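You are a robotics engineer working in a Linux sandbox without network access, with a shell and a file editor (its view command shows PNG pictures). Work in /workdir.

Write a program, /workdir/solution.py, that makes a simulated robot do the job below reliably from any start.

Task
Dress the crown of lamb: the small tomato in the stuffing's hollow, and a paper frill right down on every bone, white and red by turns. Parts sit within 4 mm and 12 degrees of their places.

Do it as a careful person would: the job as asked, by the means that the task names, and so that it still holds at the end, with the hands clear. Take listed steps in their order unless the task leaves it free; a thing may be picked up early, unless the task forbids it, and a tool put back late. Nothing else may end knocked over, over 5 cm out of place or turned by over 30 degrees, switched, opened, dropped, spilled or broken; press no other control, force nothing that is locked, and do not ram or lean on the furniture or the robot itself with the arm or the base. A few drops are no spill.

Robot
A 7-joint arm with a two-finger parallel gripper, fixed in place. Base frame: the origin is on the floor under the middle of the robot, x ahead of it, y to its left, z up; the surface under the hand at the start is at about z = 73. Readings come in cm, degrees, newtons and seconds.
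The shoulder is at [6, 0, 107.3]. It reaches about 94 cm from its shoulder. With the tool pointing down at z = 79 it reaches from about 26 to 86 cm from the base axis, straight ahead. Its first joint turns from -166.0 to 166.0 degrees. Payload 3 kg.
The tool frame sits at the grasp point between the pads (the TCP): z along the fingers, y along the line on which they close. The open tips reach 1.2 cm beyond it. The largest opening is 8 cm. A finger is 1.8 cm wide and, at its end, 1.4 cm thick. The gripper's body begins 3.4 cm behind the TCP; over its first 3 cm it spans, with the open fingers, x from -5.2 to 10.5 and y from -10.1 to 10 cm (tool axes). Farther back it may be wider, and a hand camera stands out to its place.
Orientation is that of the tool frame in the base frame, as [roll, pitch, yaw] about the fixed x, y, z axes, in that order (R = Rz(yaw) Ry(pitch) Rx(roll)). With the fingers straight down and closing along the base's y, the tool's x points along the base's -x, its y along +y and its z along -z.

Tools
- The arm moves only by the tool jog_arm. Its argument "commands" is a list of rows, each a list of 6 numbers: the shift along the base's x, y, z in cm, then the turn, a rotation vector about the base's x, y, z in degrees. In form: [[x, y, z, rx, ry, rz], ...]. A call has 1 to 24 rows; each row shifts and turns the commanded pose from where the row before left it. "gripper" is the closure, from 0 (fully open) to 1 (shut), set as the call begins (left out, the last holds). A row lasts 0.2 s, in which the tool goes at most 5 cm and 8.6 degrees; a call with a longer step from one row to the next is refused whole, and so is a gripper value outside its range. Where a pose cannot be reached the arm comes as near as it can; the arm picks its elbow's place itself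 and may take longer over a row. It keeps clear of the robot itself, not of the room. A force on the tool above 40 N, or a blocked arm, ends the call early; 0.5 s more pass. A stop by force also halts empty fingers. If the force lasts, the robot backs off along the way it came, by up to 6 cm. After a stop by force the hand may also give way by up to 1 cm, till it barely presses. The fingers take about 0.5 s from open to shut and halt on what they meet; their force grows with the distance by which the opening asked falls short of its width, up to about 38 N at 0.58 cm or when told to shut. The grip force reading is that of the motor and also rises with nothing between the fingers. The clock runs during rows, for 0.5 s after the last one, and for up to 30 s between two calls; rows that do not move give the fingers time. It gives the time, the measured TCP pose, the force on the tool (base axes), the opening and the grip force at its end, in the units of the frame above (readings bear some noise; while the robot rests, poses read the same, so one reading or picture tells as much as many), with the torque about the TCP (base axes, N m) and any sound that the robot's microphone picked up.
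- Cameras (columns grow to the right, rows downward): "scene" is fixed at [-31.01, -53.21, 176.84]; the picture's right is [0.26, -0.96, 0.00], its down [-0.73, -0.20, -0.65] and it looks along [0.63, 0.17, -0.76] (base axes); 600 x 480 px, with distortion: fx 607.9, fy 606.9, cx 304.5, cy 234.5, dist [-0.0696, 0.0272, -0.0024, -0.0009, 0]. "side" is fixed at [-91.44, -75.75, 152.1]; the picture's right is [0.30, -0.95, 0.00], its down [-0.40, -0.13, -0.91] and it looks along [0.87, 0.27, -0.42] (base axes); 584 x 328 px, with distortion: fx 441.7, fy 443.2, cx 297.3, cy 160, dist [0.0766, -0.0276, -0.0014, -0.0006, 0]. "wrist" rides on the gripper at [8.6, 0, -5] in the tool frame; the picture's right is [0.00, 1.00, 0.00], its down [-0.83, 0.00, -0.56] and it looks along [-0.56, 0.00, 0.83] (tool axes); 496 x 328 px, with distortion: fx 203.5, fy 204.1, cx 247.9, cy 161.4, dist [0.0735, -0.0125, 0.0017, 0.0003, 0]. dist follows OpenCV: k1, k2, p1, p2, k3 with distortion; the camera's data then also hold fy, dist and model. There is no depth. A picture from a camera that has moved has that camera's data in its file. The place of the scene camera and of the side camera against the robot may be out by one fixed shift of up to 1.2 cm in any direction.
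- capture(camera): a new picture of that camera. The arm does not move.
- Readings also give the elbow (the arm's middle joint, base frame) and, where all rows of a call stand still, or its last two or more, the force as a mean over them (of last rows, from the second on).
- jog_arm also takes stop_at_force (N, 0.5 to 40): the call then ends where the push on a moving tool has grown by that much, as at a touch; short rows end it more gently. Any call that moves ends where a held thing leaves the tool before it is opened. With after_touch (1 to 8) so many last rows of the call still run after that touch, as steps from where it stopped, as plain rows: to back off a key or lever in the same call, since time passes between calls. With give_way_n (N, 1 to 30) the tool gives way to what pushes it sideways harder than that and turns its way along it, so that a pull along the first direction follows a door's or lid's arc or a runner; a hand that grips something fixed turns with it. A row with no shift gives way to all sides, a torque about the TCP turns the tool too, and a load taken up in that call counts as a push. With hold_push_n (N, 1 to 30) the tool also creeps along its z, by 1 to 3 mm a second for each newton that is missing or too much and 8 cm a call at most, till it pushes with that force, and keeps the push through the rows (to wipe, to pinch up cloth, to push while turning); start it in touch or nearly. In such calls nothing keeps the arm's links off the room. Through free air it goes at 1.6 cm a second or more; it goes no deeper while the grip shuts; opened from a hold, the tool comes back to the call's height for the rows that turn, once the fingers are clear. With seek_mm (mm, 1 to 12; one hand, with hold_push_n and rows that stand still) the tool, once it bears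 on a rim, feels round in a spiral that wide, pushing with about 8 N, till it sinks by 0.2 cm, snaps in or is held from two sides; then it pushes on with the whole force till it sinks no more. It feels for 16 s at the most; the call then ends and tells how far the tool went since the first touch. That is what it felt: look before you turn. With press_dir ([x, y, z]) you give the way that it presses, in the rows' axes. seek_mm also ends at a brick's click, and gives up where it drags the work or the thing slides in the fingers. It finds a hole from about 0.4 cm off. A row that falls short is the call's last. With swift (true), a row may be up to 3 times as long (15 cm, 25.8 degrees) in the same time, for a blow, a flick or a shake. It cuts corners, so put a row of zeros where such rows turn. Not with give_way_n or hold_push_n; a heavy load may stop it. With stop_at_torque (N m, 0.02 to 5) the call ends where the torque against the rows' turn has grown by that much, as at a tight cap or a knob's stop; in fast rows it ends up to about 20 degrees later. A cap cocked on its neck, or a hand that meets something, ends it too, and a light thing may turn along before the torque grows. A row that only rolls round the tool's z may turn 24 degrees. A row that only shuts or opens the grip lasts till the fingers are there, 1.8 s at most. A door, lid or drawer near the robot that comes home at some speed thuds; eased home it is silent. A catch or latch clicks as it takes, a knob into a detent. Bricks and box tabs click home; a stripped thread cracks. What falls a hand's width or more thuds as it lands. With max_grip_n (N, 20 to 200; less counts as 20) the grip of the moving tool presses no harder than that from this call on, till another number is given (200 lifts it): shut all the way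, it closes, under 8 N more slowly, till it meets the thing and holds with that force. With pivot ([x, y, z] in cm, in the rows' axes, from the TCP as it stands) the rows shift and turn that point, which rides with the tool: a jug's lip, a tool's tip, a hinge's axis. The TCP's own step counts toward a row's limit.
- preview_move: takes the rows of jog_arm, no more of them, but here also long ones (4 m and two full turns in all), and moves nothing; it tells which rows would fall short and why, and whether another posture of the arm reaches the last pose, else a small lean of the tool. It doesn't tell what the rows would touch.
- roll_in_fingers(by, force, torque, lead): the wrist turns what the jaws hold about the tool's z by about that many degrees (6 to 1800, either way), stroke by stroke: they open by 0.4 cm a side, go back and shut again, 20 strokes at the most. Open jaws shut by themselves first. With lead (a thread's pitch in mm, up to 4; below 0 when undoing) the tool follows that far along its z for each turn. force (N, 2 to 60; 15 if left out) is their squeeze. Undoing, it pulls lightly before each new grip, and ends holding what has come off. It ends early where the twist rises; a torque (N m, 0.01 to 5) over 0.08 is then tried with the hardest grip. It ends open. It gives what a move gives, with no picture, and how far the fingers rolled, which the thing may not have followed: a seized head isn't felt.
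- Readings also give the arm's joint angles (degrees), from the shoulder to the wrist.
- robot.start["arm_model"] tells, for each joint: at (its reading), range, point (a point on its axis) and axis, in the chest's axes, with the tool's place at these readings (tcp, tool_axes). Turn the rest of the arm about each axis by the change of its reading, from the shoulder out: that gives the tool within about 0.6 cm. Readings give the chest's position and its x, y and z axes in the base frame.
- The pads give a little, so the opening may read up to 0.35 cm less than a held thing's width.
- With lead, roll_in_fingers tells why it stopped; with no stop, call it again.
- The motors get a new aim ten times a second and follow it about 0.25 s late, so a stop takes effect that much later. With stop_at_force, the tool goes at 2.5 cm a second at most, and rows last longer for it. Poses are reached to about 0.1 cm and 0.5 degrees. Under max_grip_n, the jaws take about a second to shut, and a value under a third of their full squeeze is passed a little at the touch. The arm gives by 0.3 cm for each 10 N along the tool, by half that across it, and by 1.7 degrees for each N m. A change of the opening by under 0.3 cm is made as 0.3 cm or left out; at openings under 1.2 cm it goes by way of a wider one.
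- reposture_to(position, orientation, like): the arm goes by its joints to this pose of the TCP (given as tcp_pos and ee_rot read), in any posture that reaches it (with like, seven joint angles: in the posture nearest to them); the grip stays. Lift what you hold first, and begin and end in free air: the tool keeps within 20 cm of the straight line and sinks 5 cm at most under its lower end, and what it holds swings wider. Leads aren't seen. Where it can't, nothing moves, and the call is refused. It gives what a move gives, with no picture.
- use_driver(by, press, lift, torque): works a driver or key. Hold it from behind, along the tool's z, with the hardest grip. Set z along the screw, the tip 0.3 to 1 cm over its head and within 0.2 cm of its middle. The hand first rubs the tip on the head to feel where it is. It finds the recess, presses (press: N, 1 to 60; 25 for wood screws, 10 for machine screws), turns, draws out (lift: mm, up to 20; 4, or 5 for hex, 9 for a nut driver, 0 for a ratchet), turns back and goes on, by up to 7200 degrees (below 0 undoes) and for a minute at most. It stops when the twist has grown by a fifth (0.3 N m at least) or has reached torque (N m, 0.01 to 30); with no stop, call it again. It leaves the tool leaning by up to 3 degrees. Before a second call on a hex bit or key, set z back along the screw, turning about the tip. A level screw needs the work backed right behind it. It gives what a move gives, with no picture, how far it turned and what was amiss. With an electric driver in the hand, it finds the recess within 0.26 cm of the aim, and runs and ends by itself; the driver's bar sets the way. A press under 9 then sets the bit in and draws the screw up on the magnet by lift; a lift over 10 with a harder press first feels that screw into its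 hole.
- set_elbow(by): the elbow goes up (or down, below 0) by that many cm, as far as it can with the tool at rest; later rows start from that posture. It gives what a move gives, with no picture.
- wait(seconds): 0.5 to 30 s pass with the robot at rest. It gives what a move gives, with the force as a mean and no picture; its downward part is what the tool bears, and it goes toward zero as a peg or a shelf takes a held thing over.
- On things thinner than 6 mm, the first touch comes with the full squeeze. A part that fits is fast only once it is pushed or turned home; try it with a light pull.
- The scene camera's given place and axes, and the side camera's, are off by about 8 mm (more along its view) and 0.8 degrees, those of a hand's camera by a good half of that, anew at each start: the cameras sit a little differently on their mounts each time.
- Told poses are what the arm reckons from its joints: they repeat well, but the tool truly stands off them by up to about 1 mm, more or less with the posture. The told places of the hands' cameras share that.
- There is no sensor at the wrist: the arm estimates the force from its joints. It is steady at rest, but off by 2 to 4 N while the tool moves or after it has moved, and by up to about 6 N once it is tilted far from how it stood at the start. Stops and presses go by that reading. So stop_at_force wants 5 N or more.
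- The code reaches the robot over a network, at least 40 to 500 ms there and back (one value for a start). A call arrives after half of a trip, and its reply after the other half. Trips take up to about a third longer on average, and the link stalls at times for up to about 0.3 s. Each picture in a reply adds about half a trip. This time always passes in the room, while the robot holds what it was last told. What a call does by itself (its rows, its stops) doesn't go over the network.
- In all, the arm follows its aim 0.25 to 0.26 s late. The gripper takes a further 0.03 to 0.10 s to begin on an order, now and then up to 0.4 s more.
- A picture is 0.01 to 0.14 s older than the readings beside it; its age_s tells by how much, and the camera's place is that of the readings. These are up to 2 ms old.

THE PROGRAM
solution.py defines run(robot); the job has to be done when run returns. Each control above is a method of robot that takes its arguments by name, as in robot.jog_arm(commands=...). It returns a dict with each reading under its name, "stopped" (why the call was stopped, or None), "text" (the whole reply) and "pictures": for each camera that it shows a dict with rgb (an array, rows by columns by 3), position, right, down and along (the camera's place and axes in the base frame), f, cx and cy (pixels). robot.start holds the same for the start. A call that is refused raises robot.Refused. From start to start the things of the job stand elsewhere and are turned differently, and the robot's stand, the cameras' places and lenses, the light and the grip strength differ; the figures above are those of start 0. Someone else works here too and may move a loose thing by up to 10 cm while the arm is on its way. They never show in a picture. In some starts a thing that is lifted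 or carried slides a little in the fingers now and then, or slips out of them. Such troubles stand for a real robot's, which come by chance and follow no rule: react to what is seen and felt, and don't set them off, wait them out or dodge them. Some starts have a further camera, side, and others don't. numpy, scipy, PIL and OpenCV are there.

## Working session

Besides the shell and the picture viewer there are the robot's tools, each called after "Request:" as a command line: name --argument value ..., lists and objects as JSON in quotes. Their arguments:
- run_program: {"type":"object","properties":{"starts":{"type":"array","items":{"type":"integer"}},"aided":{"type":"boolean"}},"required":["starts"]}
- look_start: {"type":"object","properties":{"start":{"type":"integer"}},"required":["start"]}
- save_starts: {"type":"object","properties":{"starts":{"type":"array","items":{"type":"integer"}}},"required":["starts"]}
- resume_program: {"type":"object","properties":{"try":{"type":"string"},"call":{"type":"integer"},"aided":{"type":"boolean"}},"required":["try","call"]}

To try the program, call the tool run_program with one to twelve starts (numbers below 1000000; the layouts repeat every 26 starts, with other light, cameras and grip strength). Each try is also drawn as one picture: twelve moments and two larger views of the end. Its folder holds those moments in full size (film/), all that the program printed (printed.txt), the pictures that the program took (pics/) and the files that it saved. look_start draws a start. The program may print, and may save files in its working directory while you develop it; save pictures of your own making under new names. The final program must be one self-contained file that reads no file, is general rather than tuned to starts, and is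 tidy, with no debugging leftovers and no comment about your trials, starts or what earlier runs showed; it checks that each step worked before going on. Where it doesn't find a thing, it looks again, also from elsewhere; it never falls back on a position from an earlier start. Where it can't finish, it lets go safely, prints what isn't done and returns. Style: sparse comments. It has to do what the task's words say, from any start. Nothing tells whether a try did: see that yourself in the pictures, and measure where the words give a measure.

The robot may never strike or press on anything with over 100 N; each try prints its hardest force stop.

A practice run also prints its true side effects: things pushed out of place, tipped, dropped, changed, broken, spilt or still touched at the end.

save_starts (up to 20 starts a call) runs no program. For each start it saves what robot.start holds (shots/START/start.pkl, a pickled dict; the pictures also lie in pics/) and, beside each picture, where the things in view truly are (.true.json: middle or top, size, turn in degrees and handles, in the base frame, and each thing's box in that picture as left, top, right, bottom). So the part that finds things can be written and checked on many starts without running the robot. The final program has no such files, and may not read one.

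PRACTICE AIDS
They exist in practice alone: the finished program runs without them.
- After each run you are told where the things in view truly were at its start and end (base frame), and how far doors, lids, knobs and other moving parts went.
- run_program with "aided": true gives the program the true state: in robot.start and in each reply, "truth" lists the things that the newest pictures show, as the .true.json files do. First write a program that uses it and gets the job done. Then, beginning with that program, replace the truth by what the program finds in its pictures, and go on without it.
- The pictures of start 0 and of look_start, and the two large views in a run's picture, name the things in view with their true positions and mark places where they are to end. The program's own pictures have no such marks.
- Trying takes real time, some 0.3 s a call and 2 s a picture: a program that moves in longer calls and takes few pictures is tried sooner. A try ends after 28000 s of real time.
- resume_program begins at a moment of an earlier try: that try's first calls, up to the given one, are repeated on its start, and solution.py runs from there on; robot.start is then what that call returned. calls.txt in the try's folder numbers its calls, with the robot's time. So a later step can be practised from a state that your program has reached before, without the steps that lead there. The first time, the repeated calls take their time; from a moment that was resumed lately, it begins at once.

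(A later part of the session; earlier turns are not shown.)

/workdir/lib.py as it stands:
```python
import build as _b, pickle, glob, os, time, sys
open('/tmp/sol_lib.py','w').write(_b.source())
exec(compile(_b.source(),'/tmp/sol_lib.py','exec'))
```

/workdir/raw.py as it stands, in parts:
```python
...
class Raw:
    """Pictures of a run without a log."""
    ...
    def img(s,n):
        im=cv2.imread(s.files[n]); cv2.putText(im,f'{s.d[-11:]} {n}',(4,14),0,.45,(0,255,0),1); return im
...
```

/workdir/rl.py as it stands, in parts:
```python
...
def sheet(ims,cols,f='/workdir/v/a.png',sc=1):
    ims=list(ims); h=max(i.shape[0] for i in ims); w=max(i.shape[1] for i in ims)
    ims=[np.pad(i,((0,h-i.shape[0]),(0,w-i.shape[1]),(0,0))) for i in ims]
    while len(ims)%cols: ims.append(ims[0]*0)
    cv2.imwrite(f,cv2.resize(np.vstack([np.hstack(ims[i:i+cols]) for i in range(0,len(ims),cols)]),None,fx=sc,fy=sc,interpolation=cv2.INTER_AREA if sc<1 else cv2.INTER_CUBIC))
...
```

Request:
run_program --starts '[220,221,222,223,224,225,226,227,228,229,230,231]'

```text
start 220: the program ran to its end; ended at 871 s after 517 calls; force stops 0; side effects: none; picture: runs/051_start220/film.png
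truly, at the start (base frame, cm): paper frill middle [53.9, 36.8, 76.4], turned 107.0 degrees; paper frill middle [65.0, 40.2, 76.4], turned 107.0 degrees; paper frill middle [35.5, 20.7, 75.4], turned -30.0 degrees; paper frill middle [66.7, 34.9, 76.4], turned 107.0 degrees; paper frill middle [57.3, 26.1, 76.4], turned 107.0 degrees; paper frill middle [68.3, 29.5, 76.4], turned 107.0 degrees; paper frill middle [59.5, 38.5, 76.4], turned 107.0 degrees; paper frill middle [75.0, 47.4, 74.1], turned -119.0 degrees; paper frill middle [61.1, 33.1, 76.4], turned 107.0 degrees; paper frill middle [72.2, 36.6, 76.4], turned 107.0 degrees; paper frill middle [65.3, 23.2, 74.1], turned -138.0 degrees; paper frill middle [73.9, 31.3, 76.4], turned 107.0 degrees; small tomato middle [51.5, -11.6, 74.8], turned 83.0 degrees; drip cup middle [53.7, -21.1, 74.8], turned 90.0 degrees; lamb crown roast middle [64.5, 7.0, 80.5], turned -90.0 degrees; drip cup middle [61.3, -21.1, 74.8], turned 90.0 degrees
truly, at the end (base frame, cm): paper frill middle [60.3, 14.2, 86.7], turned 138.0 degrees; paper frill middle [57.4, 2.8, 86.7], turned 165.0 degrees; paper frill middle [68.6, -0.2, 86.7], turned -1.0 degrees; paper frill middle [71.7, 11.1, 86.7], turned 92.0 degrees; paper frill middle [60.4, -0.2, 86.7], turned 107.0 degrees; paper frill middle [71.7, 2.8, 86.7], turned -176.0 degrees; paper frill middle [72.8, 7.0, 86.7], turned -45.0 degrees; paper frill middle [57.3, 11.0, 86.7], turned -141.0 degrees; paper frill middle [68.6, 14.2, 86.7], turned 87.0 degrees; paper frill middle [64.5, 15.2, 86.7], turned 124.0 degrees; paper frill middle [56.2, 6.9, 86.7], turned 76.0 degrees; paper frill middle [64.6, -1.3, 86.7], turned 146.0 degrees; small tomato middle [64.6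, 7.0, 83.9], turned 46.0 degrees; drip cup middle [53.7, -21.1, 74.8], turned 90.0 degrees; lamb crown roast middle [64.5, 7.0, 80.5], turned -90.0 degrees; drip cup middle [61.3, -21.1, 74.8], turned 90.0 degrees
The crown is dressed.

start 221: the program ran to its end; ended at 714 s after 388 calls; force stops 0; side effects: none; picture: runs/051_start221/film.png
truly, at the start (base frame, cm): paper frill middle [53.1, 37.5, 76.4], turned 33.0 degrees; paper frill middle [66.4, 37.6, 76.4], turned 90.0 degrees; paper frill middle [54.8, 32.0, 76.4], turned 90.0 degrees; paper frill middle [66.4, 32.0, 76.4], turned 90.0 degrees; paper frill middle [42.1, 23.0, 75.4], turned -62.0 degrees; paper frill middle [66.4, 26.4, 76.4], turned 90.0 degrees; paper frill middle [60.6, 37.6, 76.4], turned 90.0 degrees; paper frill middle [77.2, 41.6, 75.4], turned 159.0 degrees; paper frill middle [60.6, 32.0, 76.4], turned 90.0 degrees; paper frill middle [72.2, 32.0, 76.4], turned 90.0 degrees; paper frill middle [61.1, 24.0, 76.4], turned 53.0 degrees; paper frill middle [72.2, 26.4, 76.4], turned 90.0 degrees; small tomato middle [46.4, -5.9, 74.8], turned 119.0 degrees; lamb crown roast middle [64.5, 7.0, 80.5], turned -90.0 degrees; frill board middle [63.5, 32.0, 74.3], turned -90.0 degrees; serving platter middle [64.5, 7.0, 74.0], turned 90.0 degrees
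truly, at the end (base frame, cm): paper frill middle [71.7, 2.8, 86.7], turned -3.0 degrees; paper frill middle [68.7, 14.2, 86.7], turned 90.0 degrees; paper frill middle [71.7, 11.1, 86.7], turned 74.0 degrees; paper frill middle [68.6, -0.2, 86.7], turned 152.0 degrees; paper frill middle [57.3, 11.2, 86.7], turned -92.0 degrees; paper frill middle [60.5, 14.0, 86.7], turned 160.0 degrees; paper frill middle [64.6, -1.3, 86.7], turned 113.0 degrees; paper frill middle [56.4, 7.0, 86.7], turned -148.0 degrees; paper frill middle [64.6, 15.3, 86.7], turned 113.0 degrees; paper frill middle [72.8, 7.0, 86.7], turned 68.0 degrees; paper frill middle [57.3, 2.8, 86.7], turned -33.0 degrees; paper frill middle [60.4, -0.2, 86.7], turned 98.0 degrees; small tomato middle [64.4, 6.9, 83.9], turned 156.0 degrees; lamb crown roast middle [64.5, 7.0, 80.5], turned -90.0 degrees; frill board middle [63.5, 32.0, 74.3], turned -90.0 degrees; serving platter middle [64.5, 7.0, 74.0], turned 90.0 degrees
The crown is dressed.

start 222: the program ran to its end; ended at 693 s after 403 calls; force stops 0; side effects: none; picture: runs/051_start222/film.png
truly, at the start (base frame, cm): paper frill middle [52.3, 37.4, 76.4], turned 88.0 degrees; paper frill middle [63.9, 36.9, 76.4], turned 88.0 degrees; paper frill middle [49.4, 31.5, 76.4], turned 165.0 degrees; paper frill middle [63.7, 31.3, 76.4], turned 88.0 degrees; paper frill middle [53.1, 23.7, 76.4], turned 19.0 degrees; paper frill middle [63.4, 25.7, 76.4], turned 88.0 degrees; paper frill middle [65.4, 45.0, 75.4], turned 71.0 degrees; paper frill middle [79.0, 39.3, 75.4], turned 124.0 degrees; paper frill middle [57.9, 31.5, 76.4], turned 88.0 degrees; paper frill middle [69.5, 31.1, 76.4], turned 88.0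 degrees; paper frill middle [57.6, 25.9, 76.4], turned 88.0 degrees; paper frill middle [69.2, 25.5, 76.4], turned 88.0 degrees; small tomato middle [63.3, -13.2, 74.8], turned 115.0 degrees; drip cup middle [53.7, -21.1, 74.8], turned 90.0 degrees; heater rod middle [71.5, -23.7, 81.3], turned 90.0 degrees; drip cup middle [61.3, -21.1, 74.8], turned 90.0 degrees
truly, at the end (base frame, cm): paper frill middle [60.4, -0.2, 86.7], turned 71.0 degrees; paper frill middle [71.7, 11.2, 86.7], turned 73.0 degrees; paper frill middle [72.8, 7.0, 86.7], turned -133.0 degrees; paper frill middle [71.7, 2.9, 86.7], turned 179.0 degrees; paper frill middle [68.6, 14.2, 86.7], turned -142.0 degrees; paper frill middle [64.6, -1.1, 86.7], turned 127.0 degrees; paper frill middle [56.3, 7.1, 86.7], turned 93.0 degrees; paper frill middle [57.4, 11.2, 86.7], turned -56.0 degrees; paper frill middle [68.6, -0.2, 86.7], turned 141.0 degrees; paper frill middle [64.5, 15.3, 86.7], turned 126.0 degrees; paper frill middle [60.4, 14.2, 86.7], turned 103.0 degrees; paper frill middle [57.3, 3.0, 86.7], turned 10.0 degrees; small tomato middle [64.5, 7.1, 83.9], turned 93.0 degrees; drip cup middle [53.7, -21.1, 74.8], turned 90.0 degrees; drip cup middle [61.3, -21.1, 74.8], turned 90.0 degrees; heater rod middle [71.5, -23.7, 81.3], turned 90.0 degrees
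The crown is dressed.

start 223: the program ran to its end; ended at 694 s after 376 calls; force stops 0; side effects: none; picture: runs/051_start223/film.png
truly, at the start (base frame, cm): paper frill middle [54.6, 28.0, 76.4], turned 92.0 degrees; paper frill middle [66.2, 28.4, 76.4], turned 92.0 degrees; paper frill middle [54.8, 22.4, 76.4], turned 92.0 degrees; paper frill middle [66.4, 22.8, 76.4], turned 92.0 degrees; paper frill middle [53.8, 10.9, 74.1], turned 168.0 degrees; paper frill middle [65.3, 17.8, 76.4], turned 48.0 degrees; paper frill middle [60.4, 28.2, 76.4], turned 92.0 degrees; paper frill middle [70.5, 35.4, 75.4], turned -160.0 degrees; paper frill middle [60.6, 22.6, 76.4], turned 92.0 degrees; paper frill middle [72.2, 23.0, 76.4], turned 92.0 degrees; paper frill middle [60.8, 17.0, 76.4], turned 92.0 degrees; paper frill middle [72.4, 17.4, 76.4], turned 92.0 degrees; small tomato middle [56.7, -22.7, 74.8], turned 108.0 degrees; frill board middle [63.5, 22.7, 74.3], turned -88.0 degrees
truly, at the end (base frame, cm): paper frill middle [60.3, 4.1, 86.7], turned 29.0 degrees; paper frill middle [57.3, 1.0, 86.7], turned -108.0 degrees; paper frill middle [68.5, -10.3, 86.7], turned 48.0 degrees; paper frill middle [71.5, 1.0, 86.7], turned 71.0 degrees; paper frill middle [56.2, -3.1, 86.7], turned -76.0 degrees; paper frill middle [64.4, -11.3, 86.7], turned 94.0 degrees; paper frill middle [72.7, -3.1, 86.7], turned -80.0 degrees; paper frill middle [57.3, -7.0, 86.7], turned -169.0 degrees; paper frill middle [60.3, -10.2, 86.7], turned 86.0 degrees; paper frill middle [64.4, 5.2, 86.7], turned 138.0 degrees; paper frill middle [68.6, 4.1, 86.7], turned 52.0 degrees; paper frill middle [71.6, -7.2, 86.7], turned -161.0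 degrees; small tomato middle [64.4, -3.2, 83.9], turned -80.0 degrees; frill board middle [63.5, 22.7, 74.3], turned -88.0 degrees
The crown is dressed.

start 224: the program ran to its end; ended at 643 s after 334 calls; force stops 0; side effects: none; picture: runs/051_start224/film.png
truly, at the start (base frame, cm): paper frill middle [53.5, 22.2, 76.4], turned 88.0 degrees; paper frill middle [70.1, 28.9, 75.4], turned 67.0 degrees; paper frill middle [53.3, 16.6, 76.4], turned 88.0 degrees; paper frill middle [64.9, 16.3, 76.4], turned 88.0 degrees; paper frill middle [53.1, 11.0, 76.4], turned 88.0 degrees; paper frill middle [64.7, 10.7, 76.4], turned 88.0 degrees; paper frill middle [59.3, 30.6, 75.4], turned -13.0 degrees; paper frill middle [77.6, 27.8, 75.4], turned -3.0 degrees; paper frill middle [59.1, 16.4, 76.4], turned 88.0 degrees; paper frill middle [70.7, 16.1, 76.4], turned 88.0 degrees; paper frill middle [57.9, 9.0, 76.4], turned 118.0 degrees; paper frill middle [70.5, 10.5, 76.4], turned 88.0 degrees; small tomato middle [55.9, -27.6, 74.8], turned 57.0 degrees; frill board middle [62.0, 16.3, 74.3], turned -92.0 degrees
truly, at the end (base frame, cm): paper frill middle [64.6, -16.3, 86.7], turned -152.0 degrees; paper frill middle [68.7, -0.8, 86.7], turned 98.0 degrees; paper frill middle [71.7, -3.9, 86.7], turned 42.0 degrees; paper frill middle [60.5, -0.8, 86.7], turned 159.0 degrees; paper frill middle [57.4, -3.8, 86.7], turned 31.0 degrees; paper frill middle [68.7, -15.1, 86.7], turned 159.0 degrees; paper frill middle [57.5, -12.0, 86.7], turned -38.0 degrees; paper frill middle [56.4, -8.0, 86.7], turned 12.0 degrees; paper frill middle [64.6, 0.3, 86.7], turned 121.0 degrees; paper frill middle [72.8, -8.0, 86.7],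 turned 74.0 degrees; paper frill middle [71.7, -12.1, 86.7], turned -100.0 degrees; paper frill middle [60.5, -15.1, 86.7], turned 110.0 degrees; small tomato middle [64.7, -8.0, 83.9], turned 72.0 degrees; frill board middle [62.0, 16.3, 74.3], turned -92.0 degrees
The crown is dressed.

start 225: the program ran to its end; ended at 624 s after 359 calls; force stops 0; side effects: none; picture: runs/051_start225/film.png
truly, at the start (base frame, cm): paper frill middle [28.2, 61.1, 76.4], turned 135.0 degrees; paper frill middle [36.3, 69.3, 76.4], turned 135.0 degrees; paper frill middle [31.2, 34.9, 75.4], turned 82.0 degrees; paper frill middle [40.3, 65.4, 76.4], turned 135.0 degrees; paper frill middle [36.1, 53.2, 76.4], turned 135.0 degrees; paper frill middle [44.3, 61.5, 76.4], turned 135.0 degrees; paper frill middle [32.2, 65.2, 76.4], turned 135.0 degrees; paper frill middle [41.6, 80.5, 75.4], turned 93.0 degrees; paper frill middle [36.2, 61.3, 76.4], turned 135.0 degrees; paper frill middle [46.5, 75.7, 75.4], turned -16.0 degrees; paper frill middle [40.2, 57.3, 76.4], turned 135.0 degrees; paper frill middle [48.4, 65.6, 76.4], turned 135.0 degrees; small tomato middle [65.0, 27.5, 74.8], turned 154.0 degrees; frill board middle [38.3, 63.3, 74.3], turned -45.0 degrees
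truly, at the end (base frame, cm): paper frill middle [64.2, 52.9, 86.7], turned -68.0 degrees; paper frill middle [52.5, 52.9, 86.7], turned -171.0 degrees; paper frill middle [56.3, 55.1, 86.7], turned -77.0 degrees; paper frill middle [50.3, 45.0, 86.7], turned -119.0 degrees; paper frill middle [60.6, 39.0, 86.7], turned 130.0 degrees; paper frill middle [56.2, 39.0, 86.7], turned 106.0 degrees; paper frill middle [66.4, 44.9, 86.7], turned 70.0 degrees; paper frill middle [66.2, 49.1, 86.7], turned 100.0 degrees; paper frill middle [52.5, 41.2, 86.7], turned 135.0 degrees; paper frill middle [60.5, 55.0, 86.7], turned -70.0 degrees; paper frill middle [50.4, 49.2, 86.7], turned -172.0 degrees; paper frill middle [64.2, 41.2, 86.7], turned 2.0 degrees; small tomato middle [58.2, 47.1, 83.9], turned -168.0 degrees; frill board middle [38.3, 63.3, 74.3], turned -45.0 degrees
The crown is dressed.

start 226: the program ran to its end; ended at 587 s after 348 calls; force stops 0; side effects: none; picture: runs/051_start226/film.png
truly, at the start (base frame, cm): paper frill middle [61.8, -15.7, 76.4], turned 45.0 degrees; paper frill middle [70.0, -23.9, 76.4], turned 45.0 degrees; paper frill middle [51.1, -12.6, 75.4], turned -172.0 degrees; paper frill middle [66.0, -27.9, 76.4], turned 45.0 degrees; paper frill middle [48.9, -21.6, 75.4], turned -148.0 degrees; paper frill middle [62.1, -31.8, 76.4], turned 45.0 degrees; paper frill middle [64.0, -18.9, 76.4], turned 132.0 degrees; paper frill middle [67.9, -13.1, 75.4], turned -127.0 degrees; paper frill middle [61.9, -23.8, 76.4], turned 45.0 degrees; paper frill middle [70.1, -32.0, 76.4], turned 45.0 degrees; paper frill middle [58.0, -27.7, 76.4], turned 45.0 degrees; paper frill middle [66.2, -35.9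, 76.4], turned 45.0 degrees; small tomato middle [21.5, -40.0, 74.8], turned -63.0 degrees; lamb crown roast middle [47.0, -44.2, 80.5], turned -135.0 degrees; serving platter middle [47.0, -44.2, 74.0], turned 45.0 degrees; drip cup middle [19.5, -56.4, 74.8], turned 45.0 degrees
truly, at the end (base frame, cm): paper frill middle [49.1, -36.2, 86.7], turned -100.0 degrees; paper frill middle [39.0, -42.0, 86.7], turned 76.0 degrees; paper frill middle [41.1, -38.4, 86.7], turned 64.0 degrees; paper frill middle [55.0, -46.3, 86.7], turned 47.0 degrees; paper frill middle [52.9, -50.1, 86.7], turned 28.0 degrees; paper frill middle [41.1, -50.1, 86.7], turned 76.0 degrees; paper frill middle [55.0, -42.0, 86.7], turned 132.0 degrees; paper frill middle [44.8, -36.3, 86.7], turned 32.0 degrees; paper frill middle [39.0, -46.4, 86.7], turned 47.0 degrees; paper frill middle [49.1, -52.2, 86.7], turned 122.0 degrees; paper frill middle [44.9, -52.2, 86.7], turned 85.0 degrees; paper frill middle [52.8, -38.3, 86.7], turned -17.0 degrees; small tomato middle [46.9, -44.2, 83.9], turned -18.0 degrees; lamb crown roast middle [47.0, -44.2, 80.5], turned -135.0 degrees; serving platter middle [47.0, -44.2, 74.0], turned 45.0 degrees; drip cup middle [19.5, -56.4, 74.8], turned 45.0 degrees
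The crown is dressed.

start 227: the program ran to its end; ended at 575 s after 341 calls; force stops 0; side effects: none; picture: runs/051_start227/film.png
truly, at the start (base frame, cm): paper frill middle [21.4, 61.8, 76.4], turned 138.0 degrees; paper frill middle [29.2, 70.3, 76.4], turned 138.0 degrees; paper frill middle [25.5, 58.0, 76.4], turned 138.0 degrees; paper frill middle [33.3, 66.6, 76.4], turned 138.0 degrees; paper frill middle [23.8, 37.9, 75.4], turned 104.0 degrees; paper frill middle [37.5, 62.8, 76.4], turned 138.0 degrees; paper frill middle [25.3, 66.1, 76.4], turned 138.0 degrees; paper frill middle [42.2, 79.4, 75.4], turned 146.0 degrees; paper frill middle [29.4, 62.3, 76.4], turned 138.0 degrees; paper frill middle [37.2, 70.9, 76.4], turned 138.0 degrees; paper frill middle [33.6, 58.5, 76.4], turned 138.0 degrees; paper frill middle [41.4, 67.1, 76.4], turned 138.0 degrees; small tomato middle [52.4, 23.6, 74.8], turned 153.0 degrees; lamb crown roast middle [51.3, 47.0, 80.5], turned -45.0 degrees; serving platter middle [51.3, 47.0, 74.0], turned 135.0 degrees; drip cup middle [63.5, 19.5, 74.8], turned 135.0 degrees
truly, at the end (base frame, cm): paper frill middle [59.2, 49.2, 86.7], turned 82.0 degrees; paper frill middle [45.5, 41.2, 86.7], turned 174.0 degrees; paper frill middle [57.2, 41.2, 86.7], turned 163.0 degrees; paper frill middle [43.3, 49.1, 86.7], turned -148.0 degrees; paper frill middle [49.2, 39.0, 86.7], turned 59.0 degrees; paper frill middle [49.1, 54.9, 86.7], turned 139.0 degrees; paper frill middle [43.3, 44.9, 86.7], turned -67.0 degrees; paper frill middle [57.0, 52.8, 86.7], turned 72.0 degrees; paper frill middle [45.4, 52.9, 86.7], turned 163.0 degrees; paper frill middle [53.4, 39.1, 86.7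], turned 139.0 degrees; paper frill middle [53.4, 55.1, 86.7], turned -127.0 degrees; paper frill middle [59.2, 45.0, 86.7], turned -147.0 degrees; small tomato middle [51.0, 47.0, 83.9], turned -27.0 degrees; lamb crown roast middle [51.3, 47.0, 80.5], turned -45.0 degrees; serving platter middle [51.3, 47.0, 74.0], turned 135.0 degrees; drip cup middle [63.5, 19.5, 74.8], turned 135.0 degrees
The crown is dressed.

start 228: the program ran to its end; ended at 679 s after 335 calls; force stops 0; side effects: none; picture: runs/051_start228/film.png
truly, at the start (base frame, cm): paper frill middle [24.8, 46.8, 75.4], turned 40.0 degrees; paper frill middle [36.4, 67.1, 76.4], turned 136.0 degrees; paper frill middle [32.4, 54.8, 76.4], turned 136.0 degrees; paper frill middle [40.4, 63.2, 76.4], turned 136.0 degrees; paper frill middle [37.0, 36.8, 75.4], turned -75.0 degrees; paper frill middle [43.3, 59.0, 76.4], turned 76.0 degrees; paper frill middle [19.2, 60.1, 75.4], turned 132.0 degrees; paper frill middle [26.5, 66.3, 75.4], turned -169.0 degrees; paper frill middle [36.4, 59.0, 76.4], turned 136.0 degrees; paper frill middle [44.4, 67.4, 76.4], turned 136.0 degrees; paper frill middle [40.5, 55.2, 76.4], turned 136.0 degrees; paper frill middle [48.5, 63.5, 76.4], turned 136.0 degrees; small tomato middle [71.9, 32.3, 74.8], turned 153.0 degrees; lamb crown roast middle [54.8, 43.5, 80.5], turned -45.0 degrees; frill board middle [38.4, 61.1, 74.3], turned -44.0 degrees; serving platter middle [54.8, 43.5, 74.0], turned 135.0 degrees
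truly, at the end (base frame, cm): paper frill middle [60.7, 49.3, 86.7], turned -15.0 degrees; paper frill middle [57.0, 51.3, 86.7], turned -51.0 degrees; paper frill middle [46.8, 45.5, 86.7], turned -155.0 degrees; paper frill middle [46.8, 41.3, 86.7], turned 105.0 degrees; paper frill middle [62.8, 41.3, 86.7], turned 42.0 degrees; paper frill middle [52.7, 35.4, 86.7], turned 60.0 degrees; paper frill middle [49.1, 37.5, 86.7], turned -42.0 degrees; paper frill middle [62.8, 45.7, 86.7], turned 129.0 degrees; paper frill middle [52.7, 51.5, 86.7], turned 131.0 degrees; paper frill middle [48.9, 49.3, 86.7], turned 169.0 degrees; paper frill middle [57.0, 35.5, 86.7], turned 93.0 degrees; paper frill middle [60.7, 37.6, 86.7], turned 178.0 degrees; small tomato middle [55.0, 43.3, 83.9], turned 33.0 degrees; lamb crown roast middle [54.8, 43.4, 80.5], turned -45.0 degrees; frill board middle [38.4, 61.1, 74.3], turned -44.0 degrees; serving platter middle [54.8, 43.5, 74.0], turned 135.0 degrees
The crown is dressed.

start 229: the program ran to its end; ended at 703 s after 381 calls; force stops 0; side effects: none; picture: runs/051_start229/film.png
truly, at the start (base frame, cm): paper frill middle [54.8, 32.6, 76.4], turned 90.0 degrees; paper frill middle [65.0, 32.9, 76.4], turned 174.0 degrees; paper frill middle [54.8, 27.0, 76.4], turned 90.0 degrees; paper frill middle [66.4, 27.0, 76.4], turned 90.0 degrees; paper frill middle [37.9, 15.5, 75.4], turned 24.0 degrees; paper frill middle [66.4, 21.4, 76.4], turned 90.0 degrees; paper frill middle [60.6, 32.6, 76.4], turned 90.0 degrees; paper frill middle [85.4, 34.1, 75.4], turned -162.0 degrees; paper frill middle [60.6, 27.0, 76.4], turned 90.0 degrees; paper frill middle [72.2, 27.0, 76.4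], turned 90.0 degrees; paper frill middle [60.6, 21.4, 76.4], turned 90.0 degrees; paper frill middle [72.2, 21.4, 76.4], turned 90.0 degrees; small tomato middle [46.1, -4.9, 74.8], turned -15.0 degrees
truly, at the end (base frame, cm): paper frill middle [60.3, 9.2, 86.7], turned 135.0 degrees; paper frill middle [57.4, -2.1, 86.7], turned 172.0 degrees; paper frill middle [60.3, -5.2, 86.7], turned -97.0 degrees; paper frill middle [64.5, 10.3, 86.7], turned 121.0 degrees; paper frill middle [56.2, 2.0, 86.7], turned -37.0 degrees; paper frill middle [71.7, -2.1, 86.7], turned -163.0 degrees; paper frill middle [68.7, -5.2, 86.7], turned -67.0 degrees; paper frill middle [57.3, 6.2, 86.7], turned 114.0 degrees; paper frill middle [72.8, 2.0, 86.7], turned 61.0 degrees; paper frill middle [64.6, -6.3, 86.7], turned 113.0 degrees; paper frill middle [68.6, 9.2, 86.7], turned 83.0 degrees; paper frill middle [71.7, 6.2, 86.7], turned -25.0 degrees; small tomato middle [64.5, 2.1, 83.9], turned -15.0 degrees
The crown is dressed.

start 230: the program ran to its end; ended at 714 s after 385 calls; force stops 0; side effects: none; picture: runs/051_start230/film.png
truly, at the start (base frame, cm): paper frill middle [26.3, 65.3, 76.4], turned 135.0 degrees; paper frill middle [34.5, 73.5, 76.4], turned 135.0 degrees; paper frill middle [23.2, 52.9, 75.4], turned 64.0 degrees; paper frill middle [38.5, 69.6, 76.4], turned 135.0 degrees; paper frill middle [35.2, 49.6, 74.1], turned -97.0 degrees; paper frill middle [42.4, 65.6, 76.4], turned 135.0 degrees; paper frill middle [30.4, 69.4, 76.4], turned 135.0 degrees; paper frill middle [26.2, 74.5, 75.4], turned -89.0 degrees; paper frill middle [33.9, 64.3, 76.4], turned -137.0 degrees; paper frill middle [40.9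, 73.3, 76.4], turned -91.0 degrees; paper frill middle [40.0, 59.9, 76.4], turned -59.0 degrees; paper frill middle [46.5, 69.7, 76.4], turned 135.0 degrees; small tomato middle [51.1, 26.4, 74.8], turned -87.0 degrees
truly, at the end (base frame, cm): paper frill middle [62.8, 48.4, 86.7], turned -6.0 degrees; paper frill middle [52.7, 42.5, 86.7], turned 178.0 degrees; paper frill middle [49.0, 44.7, 86.7], turned -6.0 degrees; paper frill middle [60.7, 44.8, 86.7], turned 136.0 degrees; paper frill middle [60.6, 56.4, 86.7], turned 44.0 degrees; paper frill middle [46.8, 48.4, 86.7], turned -75.0 degrees; paper frill middle [52.7, 58.6, 86.7], turned 2.0 degrees; paper frill middle [56.9, 58.4, 86.7], turned 121.0 degrees; paper frill middle [46.8, 52.7, 86.7], turned -77.0 degrees; paper frill middle [49.0, 56.5, 86.7], turned -98.0 degrees; paper frill middle [57.0, 42.6, 86.7], turned -49.0 degrees; paper frill middle [62.7, 52.7, 86.7], turned -143.0 degrees; small tomato middle [54.8, 50.5, 83.9], turned 86.0 degrees
The crown is dressed.

start 231: the program ran to its end; ended at 853 s after 425 calls; force stops 0; side effects: none; picture: runs/051_start231/film.png
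truly, at the start (base frame, cm): paper frill middle [56.0, 27.8, 76.4], turned 90.0 degrees; paper frill middle [62.8, 35.5, 75.4], turned 67.0 degrees; paper frill middle [56.1, 22.2, 76.4], turned 90.0 degrees; paper frill middle [67.7, 22.2, 76.4], turned 90.0 degrees; paper frill middle [46.5, 6.6, 75.4], turned 44.0 degrees; paper frill middle [68.2, 15.4, 76.4], turned -163.0 degrees; paper frill middle [54.9, 33.9, 75.4], turned -103.0 degrees; paper frill middle [80.0, 32.9, 75.4], turned -170.0 degrees; paper frill middle [61.9, 22.2, 76.4], turned 90.0 degrees; paper frill middle [73.5, 22.2, 76.4], turned 90.0 degrees; paper frill middle [62.1, 11.7, 75.0], turned -2.0 degrees; paper frill middle [73.5, 16.6, 76.4], turned 90.0 degrees; small tomato middle [62.7, -21.3, 74.8], turned 101.0 degrees; lamb crown roast middle [64.5, -3.0, 80.5], turned -90.0 degrees; serving platter middle [64.5, -3.0, 74.0], turned 90.0 degrees; drip cup middle [53.7, -31.1, 74.8], turned 90.0 degrees
truly, at the end (base frame, cm): paper frill middle [72.8, -3.0, 86.7], turned -134.0 degrees; paper frill middle [57.3, 1.1, 86.7], turned 45.0 degrees; paper frill middle [68.6, -10.2, 86.7], turned 123.0 degrees; paper frill middle [71.5, 1.1, 86.7], turned 83.0 degrees; paper frill middle [68.7, 4.2, 86.7], turned -31.0 degrees; paper frill middle [71.5, -7.2, 86.7], turned -58.0 degrees; paper frill middle [60.3, -10.2, 86.7], turned 84.0 degrees; paper frill middle [57.3, -7.1, 86.7], turned -5.0 degrees; paper frill middle [60.3, 4.2, 86.7], turned 145.0 degrees; paper frill middle [64.5, 5.3, 86.7], turned 106.0 degrees; paper frill middle [56.2, -3.1, 86.7], turned -165.0 degrees; paper frill middle [64.5, -11.3, 86.7], turned 49.0 degrees; small tomato middle [64.3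, -3.1, 83.9], turned 108.0 degrees; lamb crown roast middle [64.5, -3.0, 80.5], turned -90.0 degrees; serving platter middle [64.5, -3.0, 74.0], turned 90.0 degrees; drip cup middle [53.7, -31.1, 74.8], turned 90.0 degrees
The crown is dressed.
```

```bash
cd /workdir && grep -n -B12 -A14 "layer" solution.py; python - <<'EOF'
from raw import *
ims=[]
for s in range(220,232):
    R=Raw(f'051_start{s}'); ims.append(R.img(R.ns[-1]))
sheet(ims,4,sc=.85)
EOF
```

```text
263-    return values, (weights * (abs(left) < 1)).mean()
264-
265-
266-def raised_points(view, others):
267-    """Points of whatever stands over the table, from a view and others taken just beside it."""
268-    uv = np.stack(np.meshgrid(*(np.arange(0.0, size, 2) for size in view.size)), -1)
269-    rays, drop = view.rays(uv), view.at[2] - TABLE
270-    steps = rays / np.maximum(-rays[..., 2:], 0.05)
271-    falls = 1 / np.linspace(1 / (drop + 1.5), 1 / max(drop - 21, 9), 56)
272-    details = [other.light - blur(other.light, 3) for other in others]
273-    own = sample(view.light - blur(view.light, 3), uv)
274-    match = np.zeros((len(falls),) + own.shape, np.float32)
275:    for layer, fall in zip(match, falls):
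276-        for other, detail in zip(others, details):
277-            there = other.project(view.at + fall * steps)
278-            theirs = sample(detail, there)
279:            layer += other.shows(there) * blur(own * theirs, 1.6) / (blur(own ** 2 + theirs ** 2, 1.6) / 2 + 2e-4)
280-    match /= len(others)
281-    index, best = match.argmax(0), match.max(0)
282-    rival = np.where(abs(np.arange(len(falls))[:, None, None] - index) > 5, match, -1).max(0)
283-    good = (best > 0.75) & (best > rival + 0.12) & (best > match[falls > drop - 0.6].max(0) + 0.15)
284-    good &= view.shows(uv) & (index < len(falls) - 1) & (rays[..., 2] < -0.4)
285-    patches, _ = ndi.label(good)
286-    good &= np.bincount(patches.ravel())[patches] > 14
287-    return view.at + falls[index[good], None] * steps[good]
288-
289-
290-def spot_crown(view):
291-    """Rough place of the crown: a pale ring on darker wood, with brown meat and yellow stuffing in it."""
292-    x, y = np.meshgrid(np.arange(-30.0, 95), np.arange(-90.0, 91))
293-    spots = np.stack([x, y, np.full(x.shape, TABLE)], -1).reshape(-1, 3)
--
615-        return sample(view.rough, uv).mean() < 0.5 or sample(view.colour('red'), uv).mean() > 0
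616-    return sample(view.colour(thing.colour), uv).mean() < 0.2
617-
618-
619-def blobs(views, crown, spots, maps, radius):
620-    """Spots at which a ball of this radius shows in the maps, the best first; steep views count most."""
621-    total, count = np.zeros(len(spots)), np.zeros(len(spots))
622-    sizes = 3 * 1.4 ** np.arange(8)
623-    for view, image in zip(views, maps):
624-        uv = view.project(spots)
625-        seen = np.flatnonzero(view.shows(uv) & ~crown.hides(view.at, spots))
626-        pixels = radius * view.focal[0] / ((spots[seen] - view.at) @ view.axes[:, 2])
627:        layers = np.stack([sample(blur(image, size * 0.45), uv[seen]) for size in sizes])
628-        weight = unit(view.at - spots[seen])[:, 2] ** 4
629:        total[seen] += weight * layers[abs(np.log(pixels / sizes[:, None])).argmin(0), np.arange(len(seen))]
630-        count[seen] += weight
631-    score = total / (count + 0.4)
632-    spots, score = spots[score > 0.25], score[score > 0.25]
633-    found = []
634-    while len(spots) and len(found) < 40:
635-        found.append(spots[np.argmax(score)])
636-        far = norm(spots - found[-1]) > 1.6 * radius
637-        spots, score = spots[far], score[far]
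638-    return found
639-
640-
641-def all_directions(count):
642-    index = np.arange(count) + 0.5
643-    height = 1 - 2 * index / count
```

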